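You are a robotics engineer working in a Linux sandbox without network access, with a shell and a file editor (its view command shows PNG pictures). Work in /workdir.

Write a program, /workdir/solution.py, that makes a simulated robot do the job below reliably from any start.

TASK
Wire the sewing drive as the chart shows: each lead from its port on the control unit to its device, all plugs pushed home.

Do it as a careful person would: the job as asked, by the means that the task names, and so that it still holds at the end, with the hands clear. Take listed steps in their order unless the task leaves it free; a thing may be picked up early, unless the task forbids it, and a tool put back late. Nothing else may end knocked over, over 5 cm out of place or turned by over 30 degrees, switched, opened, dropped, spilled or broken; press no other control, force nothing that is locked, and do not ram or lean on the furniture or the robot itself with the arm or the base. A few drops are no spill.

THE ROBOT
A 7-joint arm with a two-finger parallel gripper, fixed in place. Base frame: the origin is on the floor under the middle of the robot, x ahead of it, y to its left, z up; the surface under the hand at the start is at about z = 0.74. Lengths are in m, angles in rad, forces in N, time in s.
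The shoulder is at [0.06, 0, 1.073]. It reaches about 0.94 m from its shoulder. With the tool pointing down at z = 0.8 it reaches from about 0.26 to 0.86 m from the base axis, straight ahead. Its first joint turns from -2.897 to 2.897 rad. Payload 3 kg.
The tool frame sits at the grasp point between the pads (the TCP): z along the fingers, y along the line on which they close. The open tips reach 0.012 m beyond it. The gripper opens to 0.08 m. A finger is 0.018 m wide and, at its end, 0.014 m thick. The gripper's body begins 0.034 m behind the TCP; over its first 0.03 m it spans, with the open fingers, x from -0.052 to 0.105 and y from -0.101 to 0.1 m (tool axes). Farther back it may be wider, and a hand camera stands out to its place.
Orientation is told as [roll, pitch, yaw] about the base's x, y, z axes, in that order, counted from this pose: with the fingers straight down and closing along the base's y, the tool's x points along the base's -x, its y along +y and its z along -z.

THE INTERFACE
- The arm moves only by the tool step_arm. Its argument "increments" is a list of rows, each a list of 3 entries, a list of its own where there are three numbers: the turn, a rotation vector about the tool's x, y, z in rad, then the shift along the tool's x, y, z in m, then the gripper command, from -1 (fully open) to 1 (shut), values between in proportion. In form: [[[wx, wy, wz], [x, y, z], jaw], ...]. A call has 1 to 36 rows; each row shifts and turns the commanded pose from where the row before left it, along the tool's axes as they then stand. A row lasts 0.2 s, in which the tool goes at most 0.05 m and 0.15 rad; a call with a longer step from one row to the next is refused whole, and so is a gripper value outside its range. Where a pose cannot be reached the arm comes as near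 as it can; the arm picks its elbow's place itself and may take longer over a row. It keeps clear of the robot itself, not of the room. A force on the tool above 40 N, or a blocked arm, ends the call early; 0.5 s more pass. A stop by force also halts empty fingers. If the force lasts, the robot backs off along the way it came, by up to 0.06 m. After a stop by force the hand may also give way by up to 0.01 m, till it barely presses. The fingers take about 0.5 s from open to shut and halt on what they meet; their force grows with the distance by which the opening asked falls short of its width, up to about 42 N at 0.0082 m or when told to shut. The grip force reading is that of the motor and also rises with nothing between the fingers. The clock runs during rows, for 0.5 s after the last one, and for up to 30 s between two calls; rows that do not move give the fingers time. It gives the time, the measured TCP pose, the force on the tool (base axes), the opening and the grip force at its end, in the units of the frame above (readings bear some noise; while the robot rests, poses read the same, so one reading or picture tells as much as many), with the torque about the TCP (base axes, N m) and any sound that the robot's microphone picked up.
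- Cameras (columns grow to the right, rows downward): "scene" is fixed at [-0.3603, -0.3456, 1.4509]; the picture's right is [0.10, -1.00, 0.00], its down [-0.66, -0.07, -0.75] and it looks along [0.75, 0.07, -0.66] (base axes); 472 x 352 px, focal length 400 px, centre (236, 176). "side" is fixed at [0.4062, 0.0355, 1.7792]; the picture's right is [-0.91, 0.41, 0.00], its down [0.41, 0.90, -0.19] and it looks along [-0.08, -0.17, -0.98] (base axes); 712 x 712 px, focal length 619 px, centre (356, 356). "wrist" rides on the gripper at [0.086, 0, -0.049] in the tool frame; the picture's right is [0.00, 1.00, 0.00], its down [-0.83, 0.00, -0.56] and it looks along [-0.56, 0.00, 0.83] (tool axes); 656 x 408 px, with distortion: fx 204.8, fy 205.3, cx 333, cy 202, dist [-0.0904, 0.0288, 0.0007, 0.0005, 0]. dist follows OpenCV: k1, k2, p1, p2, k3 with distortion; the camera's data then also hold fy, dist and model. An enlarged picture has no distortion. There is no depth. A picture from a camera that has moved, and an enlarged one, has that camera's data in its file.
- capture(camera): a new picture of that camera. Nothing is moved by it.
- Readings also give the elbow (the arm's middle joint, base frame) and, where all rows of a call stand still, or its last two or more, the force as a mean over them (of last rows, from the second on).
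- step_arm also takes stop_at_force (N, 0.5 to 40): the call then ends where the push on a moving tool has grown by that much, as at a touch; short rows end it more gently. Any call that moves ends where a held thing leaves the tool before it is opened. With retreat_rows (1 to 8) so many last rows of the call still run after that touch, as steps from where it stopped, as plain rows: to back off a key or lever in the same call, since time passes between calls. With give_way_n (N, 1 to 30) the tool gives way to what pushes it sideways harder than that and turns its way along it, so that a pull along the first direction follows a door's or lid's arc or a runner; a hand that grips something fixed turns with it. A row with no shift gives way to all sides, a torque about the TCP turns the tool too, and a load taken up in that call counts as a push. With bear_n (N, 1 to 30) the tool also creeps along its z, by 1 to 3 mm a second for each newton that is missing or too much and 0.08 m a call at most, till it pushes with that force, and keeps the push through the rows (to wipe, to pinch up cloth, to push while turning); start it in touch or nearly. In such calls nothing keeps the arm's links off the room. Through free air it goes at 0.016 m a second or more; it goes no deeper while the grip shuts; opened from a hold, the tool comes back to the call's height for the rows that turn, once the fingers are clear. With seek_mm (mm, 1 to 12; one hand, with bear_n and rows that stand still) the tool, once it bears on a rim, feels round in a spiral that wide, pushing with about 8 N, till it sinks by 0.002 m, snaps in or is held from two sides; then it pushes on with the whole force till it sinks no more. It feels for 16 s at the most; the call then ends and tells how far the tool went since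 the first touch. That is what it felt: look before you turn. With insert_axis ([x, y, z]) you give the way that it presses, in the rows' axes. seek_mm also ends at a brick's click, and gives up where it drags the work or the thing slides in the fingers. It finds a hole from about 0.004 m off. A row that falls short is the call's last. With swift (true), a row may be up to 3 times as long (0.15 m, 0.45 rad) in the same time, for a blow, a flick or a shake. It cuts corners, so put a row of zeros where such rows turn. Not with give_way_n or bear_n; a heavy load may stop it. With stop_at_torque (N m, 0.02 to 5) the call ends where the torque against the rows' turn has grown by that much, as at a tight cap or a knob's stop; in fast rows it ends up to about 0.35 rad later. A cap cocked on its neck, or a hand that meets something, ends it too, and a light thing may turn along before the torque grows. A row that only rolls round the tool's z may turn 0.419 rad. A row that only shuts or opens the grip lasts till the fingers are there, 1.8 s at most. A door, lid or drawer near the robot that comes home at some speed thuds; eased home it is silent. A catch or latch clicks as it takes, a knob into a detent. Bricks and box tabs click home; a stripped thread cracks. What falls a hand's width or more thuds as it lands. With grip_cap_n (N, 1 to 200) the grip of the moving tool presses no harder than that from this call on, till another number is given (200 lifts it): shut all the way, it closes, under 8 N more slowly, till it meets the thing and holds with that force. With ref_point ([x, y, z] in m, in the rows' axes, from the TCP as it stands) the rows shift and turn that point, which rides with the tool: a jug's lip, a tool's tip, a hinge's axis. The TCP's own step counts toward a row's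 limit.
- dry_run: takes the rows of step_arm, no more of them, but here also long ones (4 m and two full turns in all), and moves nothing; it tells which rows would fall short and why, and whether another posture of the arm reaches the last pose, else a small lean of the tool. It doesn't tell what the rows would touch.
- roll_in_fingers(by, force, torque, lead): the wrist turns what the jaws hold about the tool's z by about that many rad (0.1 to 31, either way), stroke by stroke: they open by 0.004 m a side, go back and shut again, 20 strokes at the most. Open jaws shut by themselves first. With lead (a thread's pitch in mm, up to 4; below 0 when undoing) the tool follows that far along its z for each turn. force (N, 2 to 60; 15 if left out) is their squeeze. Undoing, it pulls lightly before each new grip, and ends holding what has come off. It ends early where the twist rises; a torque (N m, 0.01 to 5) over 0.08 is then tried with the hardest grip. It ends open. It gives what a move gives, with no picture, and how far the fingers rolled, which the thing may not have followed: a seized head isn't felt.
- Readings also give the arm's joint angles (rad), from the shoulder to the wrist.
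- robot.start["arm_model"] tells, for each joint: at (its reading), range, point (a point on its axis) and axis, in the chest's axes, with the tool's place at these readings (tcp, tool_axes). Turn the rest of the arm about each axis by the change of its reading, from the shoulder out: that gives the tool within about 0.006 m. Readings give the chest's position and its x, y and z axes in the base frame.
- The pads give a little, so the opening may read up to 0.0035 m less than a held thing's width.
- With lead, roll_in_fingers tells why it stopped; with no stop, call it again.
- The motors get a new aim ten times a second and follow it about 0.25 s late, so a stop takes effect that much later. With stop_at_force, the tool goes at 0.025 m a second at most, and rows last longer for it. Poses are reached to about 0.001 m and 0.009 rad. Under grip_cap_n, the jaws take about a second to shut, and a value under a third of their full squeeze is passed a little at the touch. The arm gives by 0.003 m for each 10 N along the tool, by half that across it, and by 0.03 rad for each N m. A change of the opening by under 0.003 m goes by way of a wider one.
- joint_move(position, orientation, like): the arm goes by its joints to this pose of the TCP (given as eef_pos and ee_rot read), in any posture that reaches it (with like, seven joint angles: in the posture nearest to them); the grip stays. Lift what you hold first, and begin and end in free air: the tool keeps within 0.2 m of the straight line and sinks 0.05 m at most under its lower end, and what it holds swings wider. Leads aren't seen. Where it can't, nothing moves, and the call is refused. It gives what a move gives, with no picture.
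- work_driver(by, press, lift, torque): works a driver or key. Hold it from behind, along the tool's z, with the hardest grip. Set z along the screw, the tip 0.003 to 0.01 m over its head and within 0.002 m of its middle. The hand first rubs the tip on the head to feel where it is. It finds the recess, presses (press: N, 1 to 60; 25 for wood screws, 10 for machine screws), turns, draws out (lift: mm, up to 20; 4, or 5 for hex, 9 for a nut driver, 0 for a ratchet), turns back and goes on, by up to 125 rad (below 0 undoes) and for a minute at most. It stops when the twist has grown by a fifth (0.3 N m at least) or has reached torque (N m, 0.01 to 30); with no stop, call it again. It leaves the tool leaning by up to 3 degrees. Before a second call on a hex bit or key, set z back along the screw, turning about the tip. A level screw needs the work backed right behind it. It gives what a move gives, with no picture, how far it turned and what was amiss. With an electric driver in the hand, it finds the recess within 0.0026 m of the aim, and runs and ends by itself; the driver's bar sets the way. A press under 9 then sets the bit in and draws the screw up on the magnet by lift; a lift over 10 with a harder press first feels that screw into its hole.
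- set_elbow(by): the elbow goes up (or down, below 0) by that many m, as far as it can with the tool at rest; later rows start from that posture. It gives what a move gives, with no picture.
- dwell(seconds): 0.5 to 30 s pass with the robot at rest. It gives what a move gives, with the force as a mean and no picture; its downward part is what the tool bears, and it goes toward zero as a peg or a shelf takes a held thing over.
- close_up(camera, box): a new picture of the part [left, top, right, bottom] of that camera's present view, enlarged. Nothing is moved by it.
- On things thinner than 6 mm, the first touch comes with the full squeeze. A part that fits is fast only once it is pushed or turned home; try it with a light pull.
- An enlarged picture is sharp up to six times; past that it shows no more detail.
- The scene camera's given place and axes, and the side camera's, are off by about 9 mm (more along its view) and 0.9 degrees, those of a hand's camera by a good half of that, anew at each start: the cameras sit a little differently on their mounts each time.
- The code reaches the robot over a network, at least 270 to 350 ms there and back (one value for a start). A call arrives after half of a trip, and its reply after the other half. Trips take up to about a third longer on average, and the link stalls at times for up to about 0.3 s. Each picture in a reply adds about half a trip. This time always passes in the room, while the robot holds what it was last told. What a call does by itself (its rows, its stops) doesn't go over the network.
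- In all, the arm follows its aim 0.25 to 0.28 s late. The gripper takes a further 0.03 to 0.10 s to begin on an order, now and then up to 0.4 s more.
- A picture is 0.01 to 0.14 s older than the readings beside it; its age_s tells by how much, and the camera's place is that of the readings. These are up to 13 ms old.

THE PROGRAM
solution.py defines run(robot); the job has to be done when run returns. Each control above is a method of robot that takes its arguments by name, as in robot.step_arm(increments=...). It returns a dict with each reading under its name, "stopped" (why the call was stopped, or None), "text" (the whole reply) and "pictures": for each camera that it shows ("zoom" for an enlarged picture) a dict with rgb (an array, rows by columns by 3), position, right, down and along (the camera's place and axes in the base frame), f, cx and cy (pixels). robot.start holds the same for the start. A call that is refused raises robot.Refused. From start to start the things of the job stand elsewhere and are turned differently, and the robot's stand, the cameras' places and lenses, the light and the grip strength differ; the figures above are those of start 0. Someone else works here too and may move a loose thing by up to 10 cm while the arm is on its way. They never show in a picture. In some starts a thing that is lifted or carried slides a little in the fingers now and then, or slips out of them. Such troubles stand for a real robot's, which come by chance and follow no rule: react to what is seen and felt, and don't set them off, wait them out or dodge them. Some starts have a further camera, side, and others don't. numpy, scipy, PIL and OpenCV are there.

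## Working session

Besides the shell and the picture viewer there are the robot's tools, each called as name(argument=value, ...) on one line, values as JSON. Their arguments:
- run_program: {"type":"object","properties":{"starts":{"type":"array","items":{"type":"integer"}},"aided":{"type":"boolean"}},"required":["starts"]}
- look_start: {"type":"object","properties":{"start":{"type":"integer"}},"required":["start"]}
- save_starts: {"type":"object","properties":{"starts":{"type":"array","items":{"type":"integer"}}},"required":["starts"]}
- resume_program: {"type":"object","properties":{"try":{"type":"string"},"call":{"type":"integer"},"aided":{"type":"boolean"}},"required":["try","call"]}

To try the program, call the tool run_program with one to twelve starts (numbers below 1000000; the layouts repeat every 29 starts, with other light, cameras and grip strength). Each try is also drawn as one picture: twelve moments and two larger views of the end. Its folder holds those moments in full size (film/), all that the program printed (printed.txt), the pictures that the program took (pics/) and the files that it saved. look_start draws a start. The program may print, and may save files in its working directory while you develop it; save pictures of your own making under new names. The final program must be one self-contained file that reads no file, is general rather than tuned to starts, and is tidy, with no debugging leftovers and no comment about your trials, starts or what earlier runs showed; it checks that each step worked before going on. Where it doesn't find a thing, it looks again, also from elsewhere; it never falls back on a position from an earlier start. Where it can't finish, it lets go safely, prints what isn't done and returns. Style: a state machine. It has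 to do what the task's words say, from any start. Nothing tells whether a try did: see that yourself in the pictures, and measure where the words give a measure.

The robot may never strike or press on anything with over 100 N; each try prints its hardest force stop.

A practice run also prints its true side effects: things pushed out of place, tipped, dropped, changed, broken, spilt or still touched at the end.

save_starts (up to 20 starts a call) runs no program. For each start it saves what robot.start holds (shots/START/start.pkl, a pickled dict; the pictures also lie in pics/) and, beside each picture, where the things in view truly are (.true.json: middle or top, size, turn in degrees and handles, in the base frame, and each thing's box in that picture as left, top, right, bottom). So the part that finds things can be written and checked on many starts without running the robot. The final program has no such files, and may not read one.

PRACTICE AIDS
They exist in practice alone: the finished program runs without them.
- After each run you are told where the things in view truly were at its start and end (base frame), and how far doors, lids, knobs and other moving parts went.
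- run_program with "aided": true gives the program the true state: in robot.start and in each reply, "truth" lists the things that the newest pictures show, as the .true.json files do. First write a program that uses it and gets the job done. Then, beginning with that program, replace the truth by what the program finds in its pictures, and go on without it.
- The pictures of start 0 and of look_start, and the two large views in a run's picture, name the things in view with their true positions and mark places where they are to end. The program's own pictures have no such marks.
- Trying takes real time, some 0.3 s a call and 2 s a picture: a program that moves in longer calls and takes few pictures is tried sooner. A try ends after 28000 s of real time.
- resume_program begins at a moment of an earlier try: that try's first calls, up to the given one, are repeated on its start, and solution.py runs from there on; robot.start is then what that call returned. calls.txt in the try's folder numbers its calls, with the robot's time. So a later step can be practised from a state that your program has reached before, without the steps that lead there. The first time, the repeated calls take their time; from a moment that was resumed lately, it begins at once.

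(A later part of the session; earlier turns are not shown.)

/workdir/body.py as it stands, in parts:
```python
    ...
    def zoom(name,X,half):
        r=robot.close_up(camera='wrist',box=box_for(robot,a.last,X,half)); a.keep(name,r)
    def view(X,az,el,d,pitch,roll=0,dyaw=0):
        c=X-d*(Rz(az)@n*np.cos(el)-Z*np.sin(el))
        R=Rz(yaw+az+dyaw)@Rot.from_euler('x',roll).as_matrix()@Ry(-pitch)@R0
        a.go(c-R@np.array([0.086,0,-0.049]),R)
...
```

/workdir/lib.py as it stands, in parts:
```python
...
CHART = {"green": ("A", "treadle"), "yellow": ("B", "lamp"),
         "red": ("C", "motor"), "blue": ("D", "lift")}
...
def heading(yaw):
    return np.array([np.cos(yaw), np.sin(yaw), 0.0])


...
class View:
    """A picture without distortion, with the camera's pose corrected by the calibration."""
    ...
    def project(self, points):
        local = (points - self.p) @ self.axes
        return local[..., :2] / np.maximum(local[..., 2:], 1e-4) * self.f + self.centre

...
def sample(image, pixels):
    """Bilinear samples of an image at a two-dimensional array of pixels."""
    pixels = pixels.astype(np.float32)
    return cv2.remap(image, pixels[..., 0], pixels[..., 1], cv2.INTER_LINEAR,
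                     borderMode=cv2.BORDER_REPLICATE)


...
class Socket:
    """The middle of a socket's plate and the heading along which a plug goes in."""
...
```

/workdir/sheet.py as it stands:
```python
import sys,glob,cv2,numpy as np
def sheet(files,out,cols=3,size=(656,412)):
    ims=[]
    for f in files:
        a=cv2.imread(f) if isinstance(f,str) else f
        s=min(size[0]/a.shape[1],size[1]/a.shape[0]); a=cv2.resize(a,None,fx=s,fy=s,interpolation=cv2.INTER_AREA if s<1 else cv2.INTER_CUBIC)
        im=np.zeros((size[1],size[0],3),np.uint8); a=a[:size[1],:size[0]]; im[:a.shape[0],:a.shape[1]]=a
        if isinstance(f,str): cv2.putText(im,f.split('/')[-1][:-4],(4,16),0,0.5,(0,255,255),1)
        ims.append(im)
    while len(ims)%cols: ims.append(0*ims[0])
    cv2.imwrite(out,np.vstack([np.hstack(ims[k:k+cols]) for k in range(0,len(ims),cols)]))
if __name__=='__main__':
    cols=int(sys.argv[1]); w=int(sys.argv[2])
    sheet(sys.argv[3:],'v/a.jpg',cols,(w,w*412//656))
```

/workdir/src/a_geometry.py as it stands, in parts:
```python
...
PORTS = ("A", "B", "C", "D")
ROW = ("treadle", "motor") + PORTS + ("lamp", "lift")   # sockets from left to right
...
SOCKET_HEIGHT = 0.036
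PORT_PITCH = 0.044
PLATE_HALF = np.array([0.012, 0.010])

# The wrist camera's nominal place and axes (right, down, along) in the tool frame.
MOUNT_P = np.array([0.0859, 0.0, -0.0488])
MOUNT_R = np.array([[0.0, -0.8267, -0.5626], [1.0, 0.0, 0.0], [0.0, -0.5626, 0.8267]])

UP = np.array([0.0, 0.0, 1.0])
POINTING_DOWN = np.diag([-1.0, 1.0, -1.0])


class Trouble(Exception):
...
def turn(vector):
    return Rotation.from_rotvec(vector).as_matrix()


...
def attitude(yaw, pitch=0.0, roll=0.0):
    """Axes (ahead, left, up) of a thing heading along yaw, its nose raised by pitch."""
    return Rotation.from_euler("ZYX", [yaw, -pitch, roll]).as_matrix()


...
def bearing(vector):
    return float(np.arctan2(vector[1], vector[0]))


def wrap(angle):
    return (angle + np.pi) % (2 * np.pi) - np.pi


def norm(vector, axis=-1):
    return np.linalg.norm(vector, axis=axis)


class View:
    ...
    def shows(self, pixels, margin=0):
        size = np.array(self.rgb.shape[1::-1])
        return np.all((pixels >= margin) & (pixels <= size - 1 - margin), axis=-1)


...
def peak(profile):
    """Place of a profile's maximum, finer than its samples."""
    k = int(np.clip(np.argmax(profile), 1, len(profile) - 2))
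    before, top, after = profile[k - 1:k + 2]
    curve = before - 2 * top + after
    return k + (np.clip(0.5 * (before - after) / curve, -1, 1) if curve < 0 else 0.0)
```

run_program(starts=[0,1,2,4], aided=true)

```text
start 0: the program ran to its end; ended at 39 s after 28 calls; force stops 0; side effects: none; picture: runs/005_start0/film.png
truly, at the start (base frame, m): green lead middle [0.211, -0.243, 0.743]; green plug middle [0.317, -0.207, 0.748], turned -106.0 degrees; green plug middle [0.281, -0.332, 0.748], turned -106.0 degrees; yellow lead middle [0.423, -0.004, 0.743]; yellow plug middle [0.53, -0.038, 0.748], turned -144.0 degrees; yellow plug middle [0.425, -0.115, 0.748], turned -144.0 degrees; red lead middle [0.037, -0.31, 0.741]; red plug middle [0.143, -0.274, 0.748], turned -106.0 degrees; red plug middle [0.107, -0.399, 0.748], turned -106.0 degrees; blue lead middle [0.367, -0.049, 0.744]; blue plug middle [0.469, -0.097, 0.748], turned -150.0 degrees; blue plug middle [0.354, -0.16, 0.748], turned -151.0 degrees; heel strap middle [0.145, -0.626, 0.771], turned -135.0 degrees; pink footbed middle [0.057, -0.516, 0.762], turned -135.0 degrees; instep strap middle [0.097, -0.695, 0.774], turned -135.0 degrees; cork midsole middle [-0.007, -0.58, 0.766], turned -135.0 degrees
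truly, at the end (base frame, m): green lead middle [0.211, -0.243, 0.743]; green plug middle [0.317, -0.207, 0.748], turned -106.0 degrees; green plug middle [0.281, -0.332, 0.748], turned -106.0 degrees; yellow lead middle [0.423, -0.004, 0.743]; yellow plug middle [0.53, -0.038, 0.748], turned -144.0 degrees; yellow plug middle [0.425, -0.115, 0.748], turned -144.0 degrees; red lead middle [0.037, -0.31, 0.741]; red plug middle [0.143, -0.274, 0.748], turned -106.0 degrees; red plug middle [0.107, -0.399, 0.748], turned -106.0 degrees; blue lead middle [0.367, -0.049, 0.744]; blue plug middle [0.469, -0.097, 0.748], turned -150.0 degrees; blue plug middle [0.354, -0.16, 0.748], turned -151.0 degrees
[0.3519, -0.1901, 0.9798] q=[-0.78, -0.5, 0.22, 2.81, 0.14, 0.82, -0.19] F=[-0.2, 1.1, 0.0] w=0.08  
[[ 0.539 -0.151  0.776]
 [ 0.465 -0.226  0.776]
 [ 0.435 -0.256  0.776]
 [ 0.405 -0.287  0.776]
 [ 0.374 -0.317  0.776]
 [ 0.608 -0.082  0.776]
 [ 0.238 -0.455  0.776]
 [ 0.31  -0.382  0.776]]
   #5 step_arm t=6.1 p=[0.3956, -0.2497, 0.8576] q=[-0.97, 0.05, 0.28, 2.78, -0.3, 0.12, 0.38] F=[0.4, -0.9, 0.1] w=0.08  
   #7 step_arm t=8.4 p=[0.3982, -0.2535, 0.8645] q=[-1.18, 0.06, 0.5, 2.64, 0.66, 0.5, -0.94] F=[-0.1, -0.1, 0.6] w=0.08  
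   #9 step_arm t=10.9 p=[0.4038, -0.2774, 0.8422] q=[-0.86, 0.18, 0.21, 2.53, -0.59, 0.55, 0.45] F=[0.3, -0.3, -0.2] w=0.08  
   #11 step_arm t=13.4 p=[0.4009, -0.2512, 0.8643] q=[-0.75, 0.09, 0.18, 2.58, -0.61, 0.63, 1.16] F=[-0.6, 0.4, -0.4] w=0.08  
   #13 step_arm t=15.9 p=[0.4246, -0.2572, 0.8423] q=[-1.13, 0.19, 0.48, 2.58, 0.45, 0.39, -0.1] F=[0.4, -0.1, -0.4] w=0.08  
   #15 step_arm t=18.2 p=[0.5571, -0.1062, 0.8416] q=[-0.44, 0.28, 0.19, 2.45, -0.36, 0.29, 0.61] F=[0.2, -0.3, 0.6] w=0.08  
   #17 step_arm t=20.6 p=[0.5646, -0.1034, 0.8431] q=[-0.27, 0.29, 0.05, 2.4, -0.35, 0.36, 1.13] F=[0.4, 0.9, 0.1] w=0.08  
   #19 step_arm t=24.1 p=[0.2572, -0.4098, 0.8458] q=[-1.24, 0.16, 0.12, 2.62, 0.25, 0.24, -0.82] F=[0.2, -0.9, -0.3] w=0.08  
   #21 step_arm t=26.4 p=[0.2659, -0.4047, 0.8425] q=[-1.06, 0.17, -0.03, 2.65, 0.06, 0.18, -0.12] F=[-0.7, 0.1, 0.1] w=0.08  
[]
[-0.0039 -0.0009 -0.0093 -0.0038  0.0016  0.0047] [0.42 0.35 0.26 0.24 0.28 0.28 0.41 0.64 0.29 0.25 0.22 0.31 0.59 0.32
 0.24 0.3  0.33 0.37 0.43 0.57 0.45 0.3  0.63 0.28 0.58 0.41 0.46 0.39]
[]
[-0.0039 -0.001  -0.0093 -0.0038  0.0016  0.0047] [0.43 0.35 0.26 0.24 0.29 0.28 0.41 0.64 0.29 0.26 0.22 0.31 0.59 0.32
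 0.25 0.31 0.33 0.37 0.45 0.59 0.51 0.31 0.37 0.25 0.58 0.4  0.45 0.38]
A [ 0.4641 -0.2286  0.776 ] -0.7874
B [ 0.4329 -0.2597  0.776 ] -0.7874
C [ 0.4017 -0.2907  0.776 ] -0.7874
D [ 0.3705 -0.3218  0.776 ] -0.7874
treadle [ 0.6117 -0.0808  0.776 ] -0.7839
motor [ 0.5409 -0.1513  0.776 ] -0.7899
lamp [ 0.3042 -0.3884  0.776 ] -0.7842
lift [ 0.2299 -0.4625  0.776 ] -0.7897
   #23 step_arm t=32.8 p=[0.1689, -0.368, 0.9504] q=[-1.14, -0.21, -0.11, 2.61, -0.13, 0.92, -0.37] F=[-0.7, 0.2, 0.2] w=0.08  
   #25 step_arm t=35.7 p=[0.3385, -0.1997, 0.9485] q=[-0.85, -0.33, 0.23, 2.73, 0.12, 0.94, 0.06] F=[-0.6, 0.2, 0.6] w=0.08  
   #27 step_arm t=38.4 p=[0.5101, -0.0263, 0.9503] q=[-0.61, -0.03, 0.51, 2.42, 0.18, 0.92, 0.56] F=[-0.2, 0.2, -0.6] w=0.08

start 1: the program ran to its end; ended at 4 s after 4 calls; force stops 0; side effects: none; picture: runs/005_start1/film.png
truly, at the start (base frame, m): green lead middle [0.317, 0.207, 0.743]; green plug middle [0.318, 0.32, 0.748], turned -37.0 degrees; green plug middle [0.428, 0.239, 0.748], turned -40.0 degrees; yellow lead middle [0.252, 0.343, 0.743]; yellow plug middle [0.217, 0.445, 0.748], turned -19.0 degrees; yellow plug middle [0.344, 0.413, 0.748], turned -21.0 degrees; red lead middle [0.48, 0.067, 0.743]; red plug middle [0.554, 0.152, 0.748], turned -77.0 degrees; red plug middle [0.585, 0.026, 0.748], turned -76.0 degrees; blue lead middle [0.267, 0.343, 0.744]; blue plug middle [0.296, 0.455, 0.748], turned -48.0 degrees; blue plug middle [0.374, 0.349, 0.748], turned -47.0 degrees; pink footbed middle [0.693, 0.021, 0.762], turned -45.0 degrees; heel strap middle [0.802, 0.109, 0.771], turned -45.0 degrees; cork midsole middle [0.757, -0.043, 0.766], turned -45.0 degrees
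truly, at the end (base frame, m): green lead middle [0.317, 0.207, 0.743]; green plug middle [0.318, 0.32, 0.748], turned -37.0 degrees; green plug middle [0.428, 0.239, 0.748], turned -40.0 degrees; yellow lead middle [0.252, 0.343, 0.743]; yellow plug middle [0.217, 0.445, 0.748], turned -19.0 degrees; yellow plug middle [0.344, 0.413, 0.748], turned -21.0 degrees; red lead middle [0.48, 0.067, 0.743]; red plug middle [0.554, 0.152, 0.748], turned -77.0 degrees; red plug middle [0.585, 0.026, 0.748], turned -76.0 degrees; blue lead middle [0.267, 0.343, 0.744]; blue plug middle [0.296, 0.455, 0.748], turned -48.0 degrees; blue plug middle [0.374, 0.349, 0.748], turned -47.0 degrees
dir 0.5725267573418674
   #1 joint_move t=1.5 p=[0.336, 0.2167, 0.9797] q=[0.41, -0.5, 0.27, 2.81, 0.18, 0.82, -0.04] F=[0.8, 1.0, 0.4] w=0.08  
[[0.436 0.396 0.776]
 [0.405 0.427 0.776]
 [0.499 0.334 0.776]
 [0.467 0.365 0.776]
 [0.566 0.268 0.776]
 [0.328 0.504 0.776]
 [0.257 0.574 0.776]]

start 2: the program ran to its end; ended at 41 s after 28 calls; force stops 0; side effects: none; picture: runs/005_start2/film.png
truly, at the start (base frame, m): green lead middle [0.388, 0.219, 0.744]; green plug middle [0.334, 0.319, 0.748], turned -6.0 degrees; green plug middle [0.463, 0.304, 0.748], turned -6.0 degrees; yellow lead middle [0.126, 0.463, 0.743]; yellow plug middle [0.104, 0.573, 0.748], turned -24.0 degrees; yellow plug middle [0.223, 0.519, 0.748], turned -24.0 degrees; red lead middle [0.391, 0.133, 0.745]; red plug middle [0.411, 0.246, 0.748], turned -44.0 degrees; red plug middle [0.5, 0.153, 0.748], turned -43.0 degrees; blue lead middle [0.319, 0.29, 0.743]; blue plug middle [0.294, 0.399, 0.748], turned -23.0 degrees; blue plug middle [0.414, 0.348, 0.748], turned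 -23.0 degrees
truly, at the end (base frame, m): green lead middle [0.388, 0.219, 0.744]; green plug middle [0.334, 0.319, 0.748], turned -6.0 degrees; green plug middle [0.463, 0.304, 0.748], turned -6.0 degrees; yellow lead middle [0.126, 0.463, 0.743]; yellow plug middle [0.104, 0.573, 0.748], turned -24.0 degrees; yellow plug middle [0.223, 0.519, 0.748], turned -24.0 degrees; red lead middle [0.391, 0.133, 0.745]; red plug middle [0.411, 0.246, 0.748], turned -44.0 degrees; red plug middle [0.5, 0.153, 0.748], turned -43.0 degrees; blue lead middle [0.319, 0.29, 0.743]; blue plug middle [0.294, 0.399, 0.748], turned -23.0 degrees; blue plug middle [0.414, 0.348, 0.748], turned -23.0 degrees
dir 0.6974627683635578
   #1 joint_move t=3.0 p=[0.3066, 0.2571, 0.98] q=[0.58, -0.47, 0.24, 2.79, 0.15, 0.82, -0.01] F=[-0.2, 0.0, -0.1] w=0.08  
[[0.601 0.235 0.776]
 [0.37  0.465 0.776]
 [0.463 0.373 0.776]
 [0.432 0.404 0.776]
 [0.401 0.434 0.776]
 [0.529 0.308 0.776]
 [0.294 0.541 0.776]
 [0.224 0.61  0.776]]
   #5 step_arm t=7.2 p=[0.394, 0.3946, 0.8577] q=[0.6, 0.26, 0.23, 2.47, -0.29, 0.23, 0.31] F=[0.0, 1.1, -0.6] w=0.08  
   #7 step_arm t=9.5 p=[0.3978, 0.3968, 0.8645] q=[0.06, 0.37, 0.73, 2.33, 0.19, 0.54, -0.62] F=[-0.4, 0.2, 0.8] w=0.08  
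   #9 step_arm t=12.3 p=[0.4219, 0.4031, 0.8414] q=[0.65, 0.39, 0.22, 2.21, -0.58, 0.65, 0.36] F=[-0.1, -0.5, 0.5] w=0.08  
   #11 step_arm t=14.9 p=[0.3964, 0.3994, 0.8647] q=[0.8, 0.3, 0.14, 2.26, -0.6, 0.71, 1.05] F=[-0.3, 0.0, -0.6] w=0.08  
   #13 step_arm t=17.6 p=[0.4007, 0.4238, 0.8415] q=[0.33, 0.42, 0.51, 2.25, 0.1, 0.52, 0.12] F=[-0.1, -1.2, -0.4] w=0.08  
   #15 step_arm t=20.2 p=[0.2508, 0.56, 0.8449] q=[0.91, 0.46, 0.31, 2.16, -0.4, 0.42, 0.5] F=[0.6, 0.7, -0.8] w=0.08  
   #17 step_arm t=22.6 p=[0.2451, 0.5667, 0.8422] q=[1.09, 0.46, 0.17, 2.12, -0.38, 0.47, 1.03] F=[-0.1, -0.3, 0.0] w=0.08  
   #19 step_arm t=26.6 p=[0.556, 0.2552, 0.8427] q=[0.06, 0.4, 0.38, 2.28, -0.16, 0.37, -0.5] F=[-1.2, 1.1, 0.1] w=0.08  
   #21 step_arm t=29.0 p=[0.5514, 0.2621, 0.8436] q=[0.28, 0.37, 0.19, 2.3, -0.16, 0.33, 0.07] F=[-1.0, 0.5, 1.2] w=0.08  
[]
[-0.001   0.0016 -0.0056  0.0071 -0.0022  0.002 ] [0.4  0.36 0.45 0.52 0.43 0.32 0.31 0.47 0.47 0.29 0.23 0.24 0.54 0.35
 0.24 0.28 0.41 0.23 0.22 0.32 0.32 0.39 0.34 0.56 0.44 0.35 0.33 0.34]
['A', 'D']
[-0.001   0.0017 -0.0057  0.0072 -0.0027  0.0022] [0.39 0.34 0.44 0.51 0.37 0.32 0.45 0.51 0.28 0.22 0.26 0.52 0.35 0.25
 0.44 0.23 0.22 0.32 0.32 0.39 0.34 0.54 0.42 0.35 0.32 0.34]
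A [0.3703 0.4642 0.7761] 0.7858
B [0.4015 0.4331 0.7761] 0.7858
C [0.4326 0.402  0.7761] 0.7858
D [0.4637 0.3709 0.7761] 0.7858
treadle [0.2223 0.6118 0.7761] 0.7877
motor [0.2929 0.5412 0.7761] 0.782
lamp [0.5302 0.3042 0.7761] 0.7883
lift [0.6043 0.2301 0.7761] 0.7838
   #23 step_arm t=35.1 p=[0.5095, 0.17, 0.9499] q=[0.16, 0.06, 0.23, 2.3, -0.11, 0.97, -0.33] F=[-0.4, 0.3, -0.4] w=0.08  
   #25 step_arm t=37.7 p=[0.3403, 0.3383, 0.9495] q=[0.4, -0.04, 0.48, 2.42, 0.04, 0.96, 0.06] F=[-0.3, 0.5, 0.4] w=0.08  
   #27 step_arm t=40.5 p=[0.1701, 0.5096, 0.9507] q=[0.67, 0.21, 0.68, 2.16, -0.03, 0.99, 0.58] F=[0.3, -1.0, 0.0] w=0.08

start 4: the program ran to its end; ended at 41 s after 28 calls; force stops 0; side effects: none; picture: runs/005_start4/film.png
truly, at the start (base frame, m): green lead middle [0.221, 0.25, 0.743]; green plug middle [0.294, 0.329, 0.748], turned -80.0 degrees; green plug middle [0.329, 0.213, 0.748], turned -76.0 degrees; yellow lead middle [0.096, 0.372, 0.745]; yellow plug middle [0.092, 0.482, 0.748], turned -33.0 degrees; yellow plug middle [0.202, 0.413, 0.748], turned -35.0 degrees; red lead middle [0.418, 0.052, 0.743]; red plug middle [0.373, 0.155, 0.748], turned -12.0 degrees; red plug middle [0.501, 0.129, 0.748], turned -12.0 degrees; blue lead middle [0.148, 0.346, 0.744]; blue plug middle [0.168, 0.462, 0.748], turned -38.0 degrees; blue plug middle [0.24, 0.372, 0.748], turned -31.0 degrees
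truly, at the end (base frame, m): green lead middle [0.221, 0.25, 0.743]; green plug middle [0.294, 0.329, 0.748], turned -80.0 degrees; green plug middle [0.329, 0.213, 0.748], turned -76.0 degrees; yellow lead middle [0.096, 0.372, 0.745]; yellow plug middle [0.092, 0.482, 0.748], turned -33.0 degrees; yellow plug middle [0.202, 0.413, 0.748], turned -35.0 degrees; red lead middle [0.418, 0.052, 0.743]; red plug middle [0.373, 0.155, 0.748], turned -12.0 degrees; red plug middle [0.501, 0.129, 0.748], turned -12.0 degrees; blue lead middle [0.148, 0.346, 0.744]; blue plug middle [0.168, 0.462, 0.748], turned -38.0 degrees; blue plug middle [0.24, 0.372, 0.748], turned -31.0 degrees
dir 0.8322744281896142
   #1 joint_move t=3.0 p=[0.2697, 0.2956, 0.98] q=[0.7, -0.46, 0.27, 2.78, 0.17, 0.81, -0.01] F=[1.0, 0.4, 0.2] w=0.0799  
[[0.304 0.464 0.776]
 [0.335 0.434 0.776]
 [0.366 0.403 0.776]
 [0.398 0.373 0.776]
 [0.466 0.306 0.776]
 [0.227 0.539 0.776]
 [0.157 0.607 0.776]
 [0.542 0.232 0.776]]
   #5 step_arm t=6.7 p=[0.3254, 0.3913, 0.8568] q=[0.64, 0.17, 0.28, 2.6, -0.38, 0.2, 0.48] F=[0.2, -0.6, 1.2] w=0.0799  
   #7 step_arm t=9.2 p=[0.3324, 0.3989, 0.8642] q=[0.09, 0.27, 0.81, 2.48, 0.33, 0.46, -0.65] F=[0.1, 0.0, 0.6] w=0.0799  
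   #9 step_arm t=11.8 p=[0.3557, 0.4031, 0.8426] q=[0.69, 0.31, 0.28, 2.33, -0.59, 0.65, 0.46] F=[-0.5, 0.1, 0.1] w=0.0799  
   #11 step_arm t=14.5 p=[0.3297, 0.3988, 0.8642] q=[0.82, 0.22, 0.22, 2.38, -0.6, 0.71, 1.16] F=[-0.2, -0.2, -0.5] w=0.0799  
   #13 step_arm t=17.3 p=[0.3348, 0.4261, 0.8419] q=[0.35, 0.35, 0.58, 2.4, 0.16, 0.43, 0.16] F=[-0.3, -1.0, 0.0] w=0.0799  
   #15 step_arm t=19.8 p=[0.1823, 0.558, 0.8424] q=[1.02, 0.42, 0.3, 2.22, -0.44, 0.4, 0.64] F=[0.9, 0.7, 0.1] w=0.0799  
   #17 step_arm t=22.2 p=[0.178, 0.5626, 0.843] q=[1.18, 0.42, 0.18, 2.19, -0.4, 0.47, 1.15] F=[-0.7, -0.5, 0.2] w=0.0799  
   #19 step_arm t=26.3 p=[0.4964, 0.2545, 0.8414] q=[0.09, 0.3, 0.4, 2.46, -0.09, 0.28, -0.5] F=[0.6, -0.6, 0.0] w=0.0799  
   #21 step_arm t=28.9 p=[0.4876, 0.2581, 0.8427] q=[0.35, 0.26, 0.17, 2.5, -0.17, 0.24, 0.12] F=[-0.5, 0.0, 0.6] w=0.0799  
[]
[-0.002  -0.0029 -0.0024 -0.0021  0.0114  0.0102] [0.47 0.47 0.44 0.35 0.43 0.39 0.35 0.3  0.4  0.36 0.36 0.51 0.52 0.37
 0.27 0.3  0.26 0.28 0.34 0.54 0.53 0.43 0.51 0.46 0.29 0.29 0.37 0.45]
[]
[-0.002  -0.0029 -0.0024 -0.0021  0.0114  0.0102] [0.47 0.47 0.44 0.35 0.43 0.38 0.35 0.31 0.4  0.36 0.36 0.51 0.52 0.37
 0.27 0.3  0.26 0.28 0.34 0.54 0.53 0.43 0.51 0.46 0.29 0.29 0.38 0.45]
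A [0.3006 0.4642 0.7762] 0.7812
B [0.3316 0.433  0.7762] 0.7812
C [0.3626 0.4017 0.7762] 0.7812
D [0.3936 0.3705 0.7762] 0.7812
treadle [0.1528 0.6119 0.7762] 0.7856
motor [0.2232 0.541  0.7762] 0.7785
lamp [0.4606 0.3042 0.7762] 0.7841
lift [0.5343 0.2298 0.7762] 0.7786
   #23 step_arm t=35.1 p=[0.4386, 0.1687, 0.9502] q=[0.22, -0.12, 0.22, 2.51, -0.04, 0.93, -0.31] F=[-0.9, -0.2, 0.5] w=0.0799  
   #25 step_arm t=37.9 p=[0.2685, 0.3387, 0.952] q=[0.49, -0.18, 0.51, 2.56, 0.16, 0.95, 0.11] F=[-0.3, -0.7, -0.1] w=0.0799  
   #27 step_arm t=40.6 p=[0.0969, 0.5117, 0.948] q=[0.73, 0.19, 0.74, 2.2, -0.01, 0.96, 0.7] F=[0.7, 0.8, -0.6] w=0.0799
```

```bash
cd /workdir; ls runs/005_start1/pics runs/005_start4/pics | tr '\n' ' '; python3 sheet.py 3 560 runs/005_start1/pics/*zoom.png $(ls runs/005_start4/pics/*zoom.png | tail -3) $(ls runs/005_start2/pics/*zoom.png | tail -3)
```

```text
runs/005_start1/pics: 000_scene.json 000_scene.png 000_side.json 000_side.png 000_wrist.json 000_wrist.png 002_zoom.json 002_zoom.png 003_zoom.json 003_zoom.png 004_zoom.json 004_zoom.png  runs/005_start4/pics: 000_scene.json 000_scene.png 000_side.json 000_side.png 000_wrist.json 000_wrist.png 002_zoom.json 002_zoom.png 003_zoom.json 003_zoom.png 004_zoom.json 004_zoom.png 007_zoom.json 007_zoom.png 009_zoom.json 009_zoom.png 011_zoom.json 011_zoom.png 014_zoom.json 014_zoom.png 016_zoom.json 016_zoom.png 019_zoom.json 019_zoom.png 021_zoom.json 021_zoom.png 024_zoom.json 024_zoom.png 026_zoom.json 026_zoom.png 029_zoom.json 029_zoom.png 031_zoom.json 031_zoom.png 034_zoom.json 034_zoom.png 
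```

View /workdir/v/a.jpg

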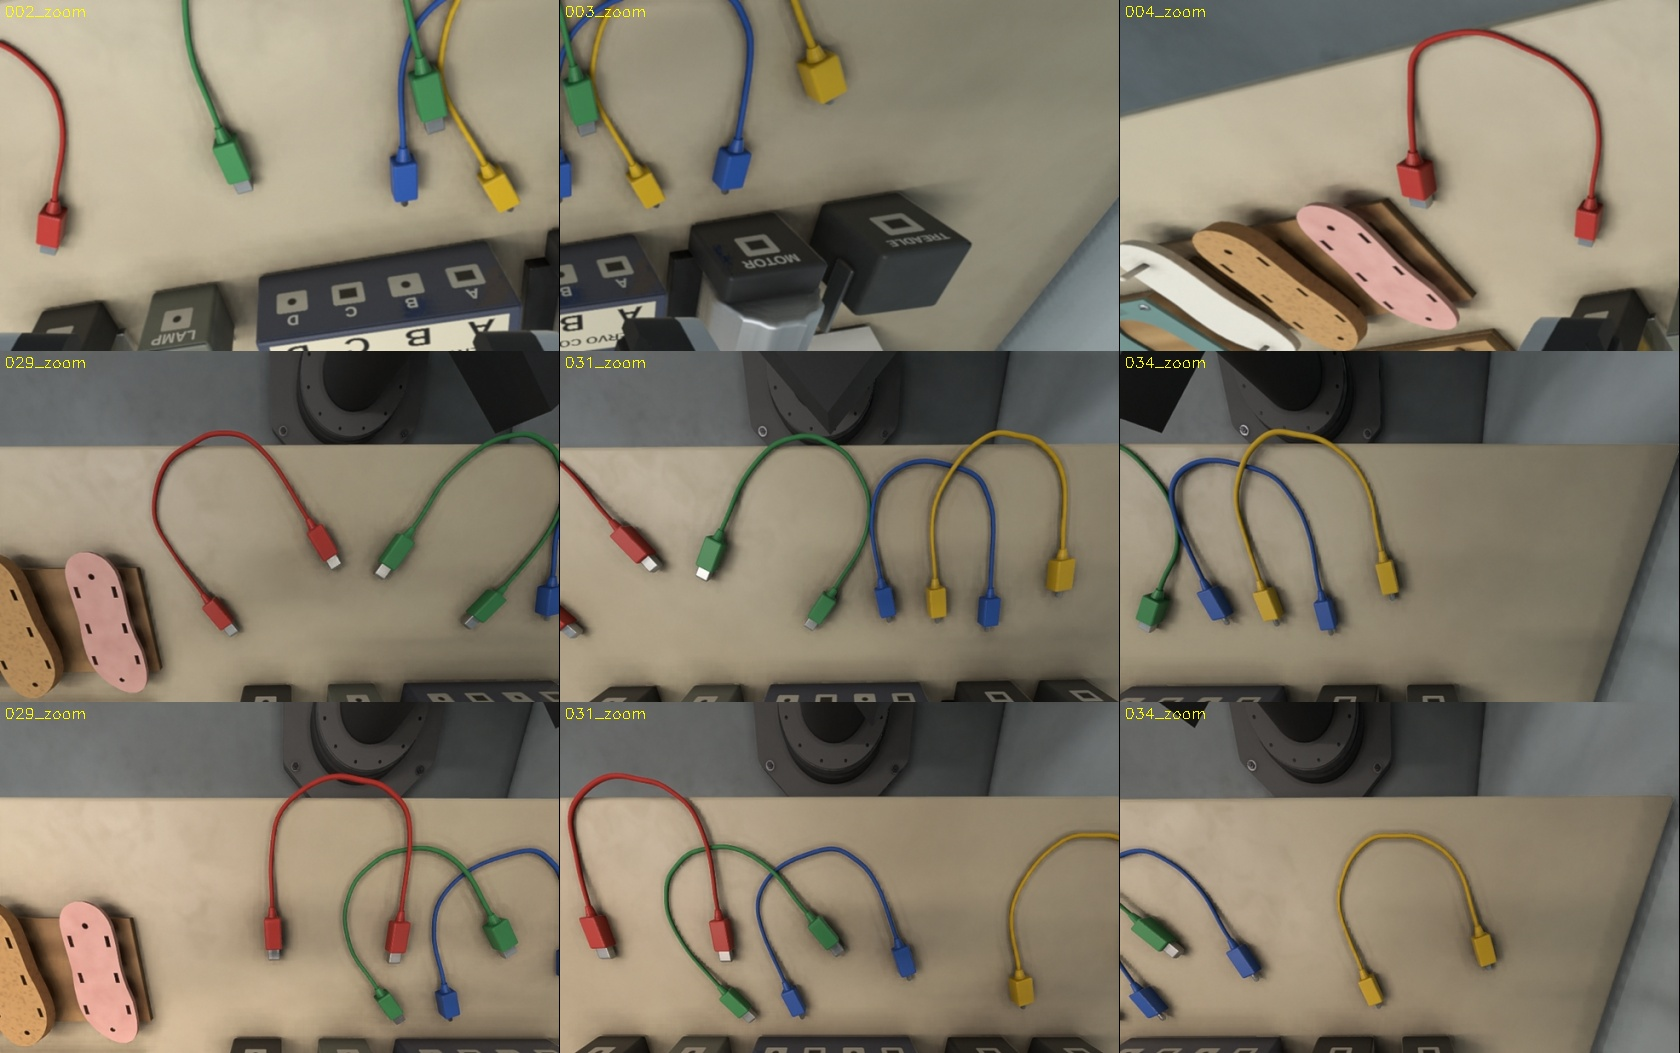

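```bash
cd /workdir; cat > t3.py <<'E'
import pickle,json,numpy as np,cv2
from lib import *
np.set_printoptions(precision=2,suppress=True,linewidth=150)
D={c:[] for c in CHART};T=[]
for i in range(29):
    s=pickle.load(open(f'shots/{i}/start.pkl','rb')); p=s['pictures']['wrist']; im=p['rgb'].astype(np.float32)
    th=json.load(open(f'shots/{i}/pics/000_wrist.true.json'))['things']
    pl=[t for t in th if 'plug' in t['name'] and 'box' in t]
    px=[]
    for t in pl:
        a,b,c,d=t['box']; px.append(im[max(0,b-6):d+6,max(0,a-6):c+6].reshape(-1,3))
    tab=np.median(np.concatenate(px),0); T.append(tab)
    for t in pl:
        a,b,c,d=t['box']; q=im[b:d,a:c].reshape(-1,3)
        if len(q)<150: continue
        L=np.log((q+4)/(tab+4)); ch=np.c_[L[:,0]-L[:,1],L[:,2]-L[:,1],L[:,1]]
        k=np.argsort(-np.hypot(ch[:,0],ch[:,1]))[:len(q)//5]
        if np.hypot(*np.median(ch[k],0)[:2])>0.25: D[t['name'].split()[0]].append(np.median(ch[k],0))
T=np.array(T);print(np.percentile(T,[0,10,50,90,100],axis=0), np.percentile(np.log(T/T[:,1:2]),[0,10,50,90,100],axis=0))
for c,v in D.items(): print(c,len(v));print(np.percentile(v,[0,10,50,90,100],axis=0).T)
E
python3 t3.py
cat > dev.py <<'E'
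import json,glob,cv2,numpy as np,pickle
import lib
def load(f,cal=np.zeros(6)):
    d=json.load(open(f[:-4]+'.json')); d['rgb']=cv2.imread(f)[...,::-1].copy(); return lib.View(d,cal)
def zooms(run): return sorted(glob.glob(run+'/pics/*zoom.png'),key=lambda f:int(f.split('/')[-1].split('_')[0]))
E
cat > t4.py <<'E'
from dev import *
from lib import *
cal=pickle.load(open('runs/005_start0/log.pkl','rb'))['cal']
F=zooms('runs/003_start0'); G=zooms('runs/004_start0')
ims=[]
def ortho(v,c,yaw,z):
    a=np.arange(-400,400)*1e-4;b=np.arange(-150,150)*1e-4
    P=np.array([*c,z])+a[None,:,None]*heading(yaw)-b[:,None,None]*heading(yaw+np.pi/2)
    im=sample(v.rgb,v.project(P))[...,::-1].copy()
    for k in range(0,800,50): cv2.line(im,(k,0),(k,8 if k%100 else 16),(255,255,255),1)
    for k in range(0,300,50): cv2.line(im,(0,k),(10,k),(255,255,255),1)
    return im
v=load(F[8],cal);print(v.p)
for z in (0.748,0.756): ims.append(ortho(v,(0.317,-0.207),np.radians(-16),z))
for z in (0.748,0.756): ims.append(ortho(v,(0.354,-0.16),np.radians(-61),z))
v=load(G[10],cal);print(v.p)
for z in (0.748,0.752): ims.append(ortho(v,(0.281,-0.332),np.radians(-16),z))
cv2.imwrite('v/a.jpg',np.vstack([np.hstack(ims[k:k+2]) for k in (0,2,4)]))
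E
python3 t4.py
```

```text
[[104.   86.   66. ]
 [120.6 112.6  89.2]
 [153.  139.  117. ]
 [172.8 161.  132.6]
 [206.  171.  152. ]] [[-0.01  0.   -0.28]
 [ 0.04  0.   -0.25]
 [ 0.08  0.   -0.18]
 [ 0.14  0.   -0.13]
 [ 0.24  0.   -0.09]]
green 45
[[-0.82 -0.78 -0.61 -0.47 -0.42]
 [-0.45 -0.4  -0.29 -0.2  -0.16]
 [-0.9  -0.65 -0.07  0.06  0.12]]
yellow 33
[[ 0.1   0.11  0.13  0.16  0.18]
 [-1.18 -1.13 -1.01 -0.8  -0.66]
 [-0.73 -0.42  0.02  0.13  0.16]]
red 39
[[ 0.6   0.64  0.83  0.94  1.02]
 [-0.19 -0.08  0.03  0.09  0.11]
 [-1.62 -1.42 -0.77 -0.49 -0.47]]
blue 44
[[-0.66 -0.62 -0.45 -0.3  -0.26]
 [ 0.54  0.58  0.7   0.75  0.76]
 [-1.3  -0.82 -0.51 -0.33 -0.23]]
[ 0.26714571 -0.19450737  0.85492088]
[ 0.35706017 -0.1204897   0.87525791]
```

View /workdir/v/a.jpg

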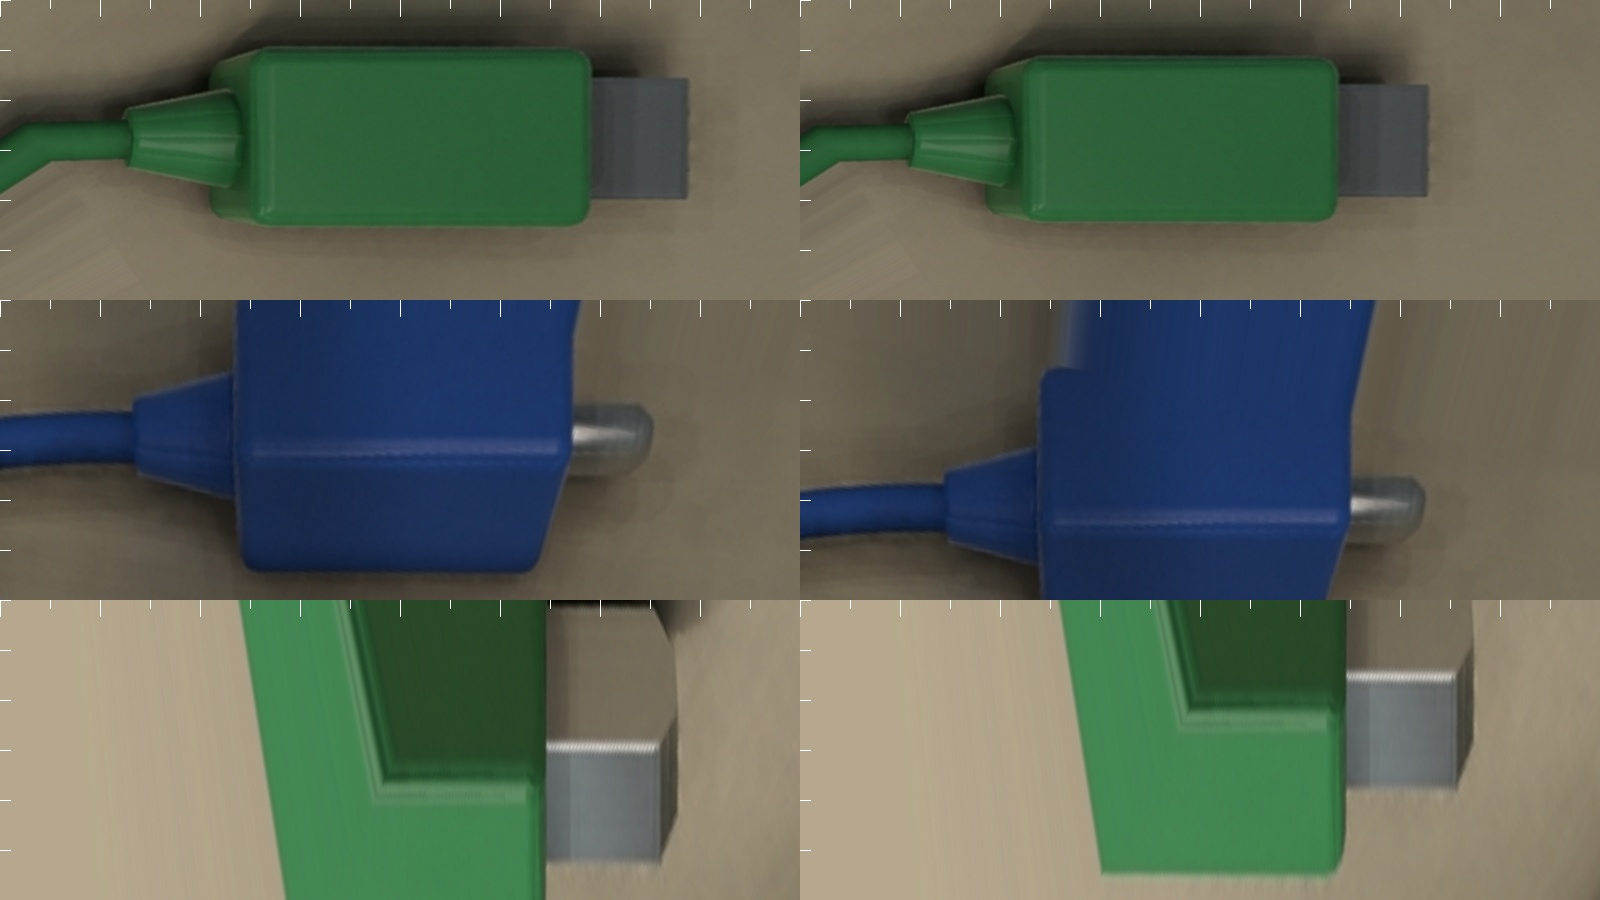

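```bash
cd /workdir; python3 - <<'E'
s=open('src/a_geometry.py').read()
s=s.replace('''PLATE_HALF = np.array([0.012, 0.010])
''','''PLATE_HALF = np.array([0.012, 0.010])
PLUG_HALF = np.array([0.016, 0.0085, 0.008])            # the plug's body: length, width, height
PLUG_ROUNDING = 0.002
CONE_LENGTH = 0.010
TIP_LENGTH = {"green": 0.013, "red": 0.013, "yellow": 0.010, "blue": 0.010}

# The leads' colours as (log red/green, log blue/green), relative to the bench top.
CHROMA = {"green": (-0.66, -0.31), "yellow": (0.13, -1.02), "red": (0.86, 0.03), "blue": (-0.52, 0.72)}
COLOURS = tuple(CHROMA)
''').replace("-0.8267, -0.5626","-0.8269, -0.5624").replace("-0.5626, 0.8267","-0.5624, 0.8269")
open('src/a_geometry.py','w').write(s)
E
cat > src/d_plugs.py <<'E'

# ---------------------------------------------------------------- seeing the leads

class Bench:
    """Frame on the bench top, under the middle of the ports: (ahead, left, up)."""

    def __init__(self, sockets):
        self.yaw = bearing(sockets[ROW[0]].p - sockets[ROW[-1]].p) - np.pi / 2
        self.axes = attitude(self.yaw)
        self.origin = np.mean([sockets[name].p for name in PORTS], axis=0) - SOCKET_HEIGHT * UP
        self.z = self.origin[2]
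        self.colour = None

    def world(self, ahead, left, up=0.0):
        return self.origin + np.stack(np.broadcast_arrays(ahead, left, up), axis=-1) @ self.axes.T

    def local(self, points):
        return (points - self.origin) @ self.axes

    def learn_colour(self, view):
        ahead, left = np.meshgrid(np.linspace(-0.2, -0.04, 40), np.linspace(-0.2, 0.2, 80))
        pixels = view.project(self.world(ahead, left))
        self.colour = np.median(sample(view.rgb, pixels)[view.shows(pixels)], axis=0)


class Plug:
    """The middle of a plug's body and its axes (towards the tip, left, up)."""

    def __init__(self, colour, p, axes):
        self.colour, self.p, self.axes = colour, np.array(p, float), axes

    @property
    def yaw(self):
        return bearing(self.axes[:, 0])

    def world(self, points):
        return self.p + np.asarray(points) @ self.axes.T

    def box(self, margin=0.0):
        return self.world(np.array(list(itertools.product((-1, 1), repeat=3))) * (PLUG_HALF + margin))

    def moved(self, change):
        return Plug(self.colour, self.world(change[:3]), self.axes @ turn(change[3:]))


def paint_labels(view, bench):
    """For each pixel 1 + the index of the lead's colour that it shows, or 0."""
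    logs = np.log((cv2.GaussianBlur(view.rgb.astype(np.float32), (0, 0), 0.7) + 4) / (bench.colour + 4))
    chroma = logs[..., [0, 2]] - logs[..., [1]]
    labels = np.zeros(view.rgb.shape[:2], np.uint8)
    for index, colour in enumerate(COLOURS):
        x, y = np.array(CHROMA[colour]) / np.sum(np.square(CHROMA[colour]))
        along, across = chroma @ [x, y], chroma @ [-y, x]
        labels[(along > 0.56) & (np.abs(across) < 0.4 * along)] = index + 1
    return labels


def outline(plug, eye):
    """Points on the outline of a plug's rounded body as seen from eye, with their normals (plug frame)."""
    eye = (eye - plug.p) @ plug.axes
    core = PLUG_HALF - PLUG_ROUNDING
    points, normals = [], []
    for axis in range(3):
        others = [k for k in range(3) if k != axis]
        for signs in itertools.product((-1, 1), repeat=2):
            offset = eye[others] - core[others] * signs
            opening = np.arccos(min(1.0, PLUG_ROUNDING / norm(offset)))
            for angle in (bearing(offset) - opening, bearing(offset) + opening):
                normal = np.zeros(3)
                normal[others] = heading(angle)[:2]
                if np.any(normal[others] * signs < 0):
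                    continue
                for along in np.linspace(-core[axis], core[axis], int(core[axis] / 0.0005)):
                    point = PLUG_ROUNDING * normal
                    point[others] += core[others] * signs
                    point[axis] = along
                    points.append(point)
                    normals.append(normal)
    return np.array(points), np.array(normals)


def fit_plug(view, bench, guess, spread, reach, usable=None):
    """Fit a plug's outline to the picture.

    spread is how far (m, rad, plug frame) the plug may be from the guess, reach how far (m) edges
    are sought, and usable picks the outline points to trust. Returns the plug and the share of
    the outline that was met."""
    labels = paint_labels(view, bench)
    own = (labels == COLOURS.index(guess.colour) + 1).astype(np.float32)
    tint = np.exp([CHROMA[guess.colour][0], 0.0, CHROMA[guess.colour][1]])
    strength = (view.rgb / bench.colour @ (tint - tint.mean())).astype(np.float32)
    strength = cv2.GaussianBlur(strength, (0, 0), 0.7)
    change, plug, met = np.zeros(6), guess, 0.0
    for shrink in (1.0, 1.0, 0.5, 0.3, 0.2):
        points, normals = outline(plug, view.p)
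        if usable is not None:
            keep = usable(plug.world(points))
            points, normals = points[keep], normals[keep]
        if len(points) < 8:
            return guess, 0.0
        scale = view.f / max((plug.p - view.p) @ view.axes[:, 2], 0.02)
        pixels = view.project(plug.world(points))
        outward = normals @ plug.axes.T @ view.axes[:, :2]
        outward /= norm(outward)[:, None]
        span = max(2, int(0.001 * scale)) * 2
        count = int(max(reach * shrink * scale, 2.5) * 2) + span
        steps = np.arange(-count, count + 1) / 2
        lines = pixels[:, None] + steps[:, None] * outward[:, None]
        total = np.cumsum(sample(own, lines), axis=1)
        drop = (2 * total[:, span:-span] - total[:, :-2 * span] - total[:, 2 * span:]) / span
        best = np.argmax(drop - 0.2 * np.abs(steps[span:-span]) / steps[-1], axis=1)
        seen = (drop[np.arange(len(best)), best] > 0.6) & view.shows(pixels, 2)
        if seen.sum() < 8:
            return guess, 0.0
        slope = -np.gradient(sample(strength, lines), axis=1)
        offsets = np.array([steps[k] + peak(row[k:k + 2 * span + 1]) / 2 for row, k in zip(slope, best)])
        edges = pixels + offsets[:, None] * outward
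        noise = np.hypot(0.6, 0.0001 * scale)

        def misfit(x):
            gaps = view.project(guess.moved(x).world(points[seen])) - edges[seen]
            return np.sum(gaps * outward[seen], axis=1)

        tolerance = max(noise, 0.3 * reach * shrink ** 2 * scale)
        change = least_squares(
            lambda x: np.r_[np.arcsinh(misfit(x) / tolerance) * tolerance / noise / 3, x / spread],
            change, x_scale=spread, max_nfev=15).x
        plug = guess.moved(change)
        met = np.sum(np.abs(misfit(change)) < 2.5 * noise) / len(points)
    return plug, met


LYING = np.array([0.01, 0.01, 0.0005, 0.02, 0.02, 0.3])     # spread of a plug that lies on the bench


def find_plugs(view, bench, colour, ignore=()):
    """Plugs of one colour that lie on the bench in this picture, as (match, plug), the best first."""
    cell, radius = 0.001, 42
    labels = paint_labels(view, bench)
    for plug in ignore:
        hull = cv2.convexHull(view.project(plug.box(0.003)).astype(np.int32))
        cv2.fillConvexPoly(labels, hull, len(COLOURS) + 1)
    eye = bench.local(view.p)
    corner = np.array([-0.36, eye[1] - 0.36])
    left, ahead = np.meshgrid(np.arange(720) * cell + corner[1], np.arange(420) * cell + corner[0])
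    pixels = view.project(bench.world(ahead, left, PLUG_HALF[2]))
    plan = cv2.remap(labels, pixels.astype(np.float32), None, cv2.INTER_NEAREST)
    own = (plan == COLOURS.index(colour) + 1) & (ahead < 0.012)
    evidence = np.where(own, 1.0, np.where((plan == 0) & view.shows(pixels), -1.0, 0.0)).astype(np.float32)
    evidence = np.pad(evidence, radius + 8)
    mass = cv2.blur(own.astype(np.float32), (17, 17))
    found = []
    for _ in range(4):
        _, amount, _, (column, row) = cv2.minMaxLoc(mass)
        if amount < 0.5:
            break
        cv2.circle(mass, (column, row), 18, 0.0, -1)
        spot = corner + np.array([row, column]) * cell
        patch = evidence[row:row + 2 * radius + 17, column:column + 2 * radius + 17]
        slant = (spot - eye[:2]) / (eye[2] - PLUG_HALF[2]) * PLUG_HALF[2]
        trials = []
        for yaw in np.radians(np.arange(0, 360, 8)):
            pattern = plug_pattern(yaw, slant / cell, radius, cell)
            _, match, _, (dx, dy) = cv2.minMaxLoc(cv2.matchTemplate(patch, pattern, cv2.TM_CCORR))
            trials.append((match, yaw, spot + (np.array([dy, dx]) - 8) * cell))
        match, yaw, place = max(trials, key=lambda trial: trial[0])
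        plug = Plug(colour, bench.world(*place, PLUG_HALF[2]), attitude(bench.yaw + yaw))
        if match > 0.5 and all(norm(plug.p - other.p) > 0.014 for _, other in found):
            plug, met = fit_plug(view, bench, plug, LYING, 0.004)
            if met > 0.3:
                found.append((match, plug))
    return sorted(found, key=lambda item: -item[0])


def plug_pattern(yaw, slant, radius, cell):
    """Weights for a plug seen from above at a slant: + on the body and its cone, - around them."""
    axes = attitude(yaw)[:2, :2]

    def draw(image, points, shifts, value):
        points = np.concatenate([np.array(points) @ axes.T / cell + shift for shift in shifts]) + radius
        cv2.fillConvexPoly(image, cv2.convexHull((points[:, ::-1] * 16).astype(np.int32)), value, shift=4)

    length, width = PLUG_HALF[:2] - 0.0008
    body, tail = (np.zeros((2 * radius + 1,) * 2, np.uint8) for _ in range(2))
    draw(body, list(itertools.product((-length, length), (-width, width))), (slant * 0.8, -slant * 0.8), 1)
    rear = -length - CONE_LENGTH
    draw(tail, [(-length, -0.004), (-length, 0.004), (rear, 0.002), (rear, -0.002)], [0], 1)
    draw(tail, list(itertools.product((rear, rear - 0.008), (-0.001, 0.001))), [0], 1)
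    tail &= 1 - body
    around = cv2.dilate(body, np.ones((11, 11))) & (1 - cv2.dilate(body | tail, np.ones((3, 3))))
    return (0.45 * body / body.sum() + 0.2 * tail / max(tail.sum(), 40)
            - 0.35 * around / around.sum()).astype(np.float32)

E
cat > mk.sh <<'E'
cat src/[a-y]_*.py > lib.py
if [ -n "$1" ]; then cat lib.py src/z_spy.py src/$1 > solution.py; else cp lib.py solution.py; fi
E
sed -n '1,/^def run/p' src/z_dev1.py | head -n -1 > src/z_spy.py; sh mk.sh z_dev1.py
cat > t5.py <<'E'
from dev import *
from lib import *
import time
from sheet import sheet
np.set_printoptions(precision=1,suppress=True)
ims=[]
for st in (0,2,4):
    run=f'runs/005_start{st}';L=pickle.load(open(run+'/log.pkl','rb'))
    b=Bench({n:Socket(*s) for n,s in L['sockets'].items()})
    V=[load(f,L['cal']) for f in zooms(run)[-3:]]; b.learn_colour(V[1]); print(np.degrees(b.yaw))
    for v in V:
        t=time.time();im=v.rgb[...,::-1].copy(); lab=paint_labels(v,b)
        im[lab>0]=np.array([[0,0,0],[0,255,0],[0,255,255],[0,0,255],[255,0,0]])[lab[lab>0]]
        out=[]
        for c in COLOURS:
            for m,p in find_plugs(v,b,c):
                T=min([t for t in L['truth'] if t['name']==c+' plug'],key=lambda t:norm(t['centre']-p.p))
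                out.append(f"{c[0]} {m:.2f} {(T['centre']-p.p)@p.axes*1e3} {np.degrees(wrap(p.yaw-np.radians(T['yaw']+90))):.0f}")
                a=v.project(p.world([[0,0,0],[0.04,0,0]])).astype(int);cv2.line(im,a[0],a[1],(255,255,255),1)
        print('; '.join(out),round(time.time()-t,1));ims.append(im)
sheet(ims,'v/a.jpg',3,(500,314))
E
python3 t5.py
```

```text
-45.015025483046685
g 0.96 [ 0.4 -1.4  0.2] 1; g 0.94 [ 0.5 -1.4  0.1] 2; r 0.95 [ 0.7 -1.9  0.2] -0; r 0.89 [ 1.1 -0.6  0.1] 2; b 0.80 [ 0.2 -2.4  0.1] -0 2.3
g 0.89 [ 1.2 -0.9  0.1] 0; g 0.88 [ 0.5 -0.7  0.1] -2; y 0.97 [-0.8 -0.8  0.2] 1; y 0.93 [-0.6 -0.9  0.2] 0; r 0.88 [ 1.  -1.1  0.1] 1; b 0.97 [-0.3 -1.7  0.2] 1; b 0.94 [-0.7 -0.5  0.2] -0 2.1
g 0.89 [ 1.2 -1.   0.2] -1; y 0.95 [-0.7 -0.7  0.1] 1; y 0.87 [-0.7 -0.9  0.1] -0; b 0.95 [ 0.1 -1.4  0.1] -1; b 0.94 [-0.7  0.2  0.1] -4 1.7
45.02388794441144
g 0.97 [ 0.3 -0.5  0.1] 0; g 0.96 [0.4 0.  0. ] 1; r 0.95 [ 0.7 -0.7  0. ] -0; r 0.94 [ 1.  -0.7  0. ] 1; b 0.93 [-1.5 -0.7  0. ] 2 2.2
g 0.93 [0.5 0.5 0.1] -1; g 0.92 [0.9 0.3 0. ] -0; y 0.96 [-1.  -0.5  0. ] 1; r 0.98 [ 0.8 -0.2  0. ] 0; r 0.98 [ 1.2 -0.2  0. ] 1; b 0.96 [-1.  -0.3  0. ] 2; b 0.86 [-1.2  0.1  0. ] -5 3.3
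g 0.92 [1.5 0.6 0. ] 2; y 0.96 [-0.6 -0.   0. ] 2; y 0.89 [-1.3 -0.3  0. ] -3; b 0.93 [-0.8  0.  -0. ] -0; b 0.92 [-0.9  0.   0. ] 0 2.1
44.951042447813194
g 0.96 [ 0.5 -1.6 -0.1] 1; g 0.94 [ 0.8 -1.2 -0.1] -0; r 0.96 [ 0.8  0.  -0.1] 0; r 0.94 [-0.2  0.5 -0.1] 1; b 0.77 [-2.8 -0.5 -0.2] 1 2.3
g 0.95 [ 0.5 -0.8 -0.1] 1; g 0.92 [ 1.2 -0.6 -0.1] -1; y 0.95 [-2.2  0.8 -0.1] -0; y 0.92 [-1.1  0.3 -0.1] 1; r 0.91 [ 0.5  0.2 -0.1] 1; b 0.96 [-2.  -0.2 -0.1] 0; b 0.94 [-1.8  0.1 -0.2] 1 2.5
g 0.92 [ 1.5 -0.6 -0.1] -1; y 0.91 [-0.4 -0.2 -0.1] -0; y 0.89 [-1.9  0.7 -0.1] -2; b 0.92 [-1.  -0.4 -0.1] 1; b 0.90 [-1.  -0.4 -0.1] -1 2.0
```

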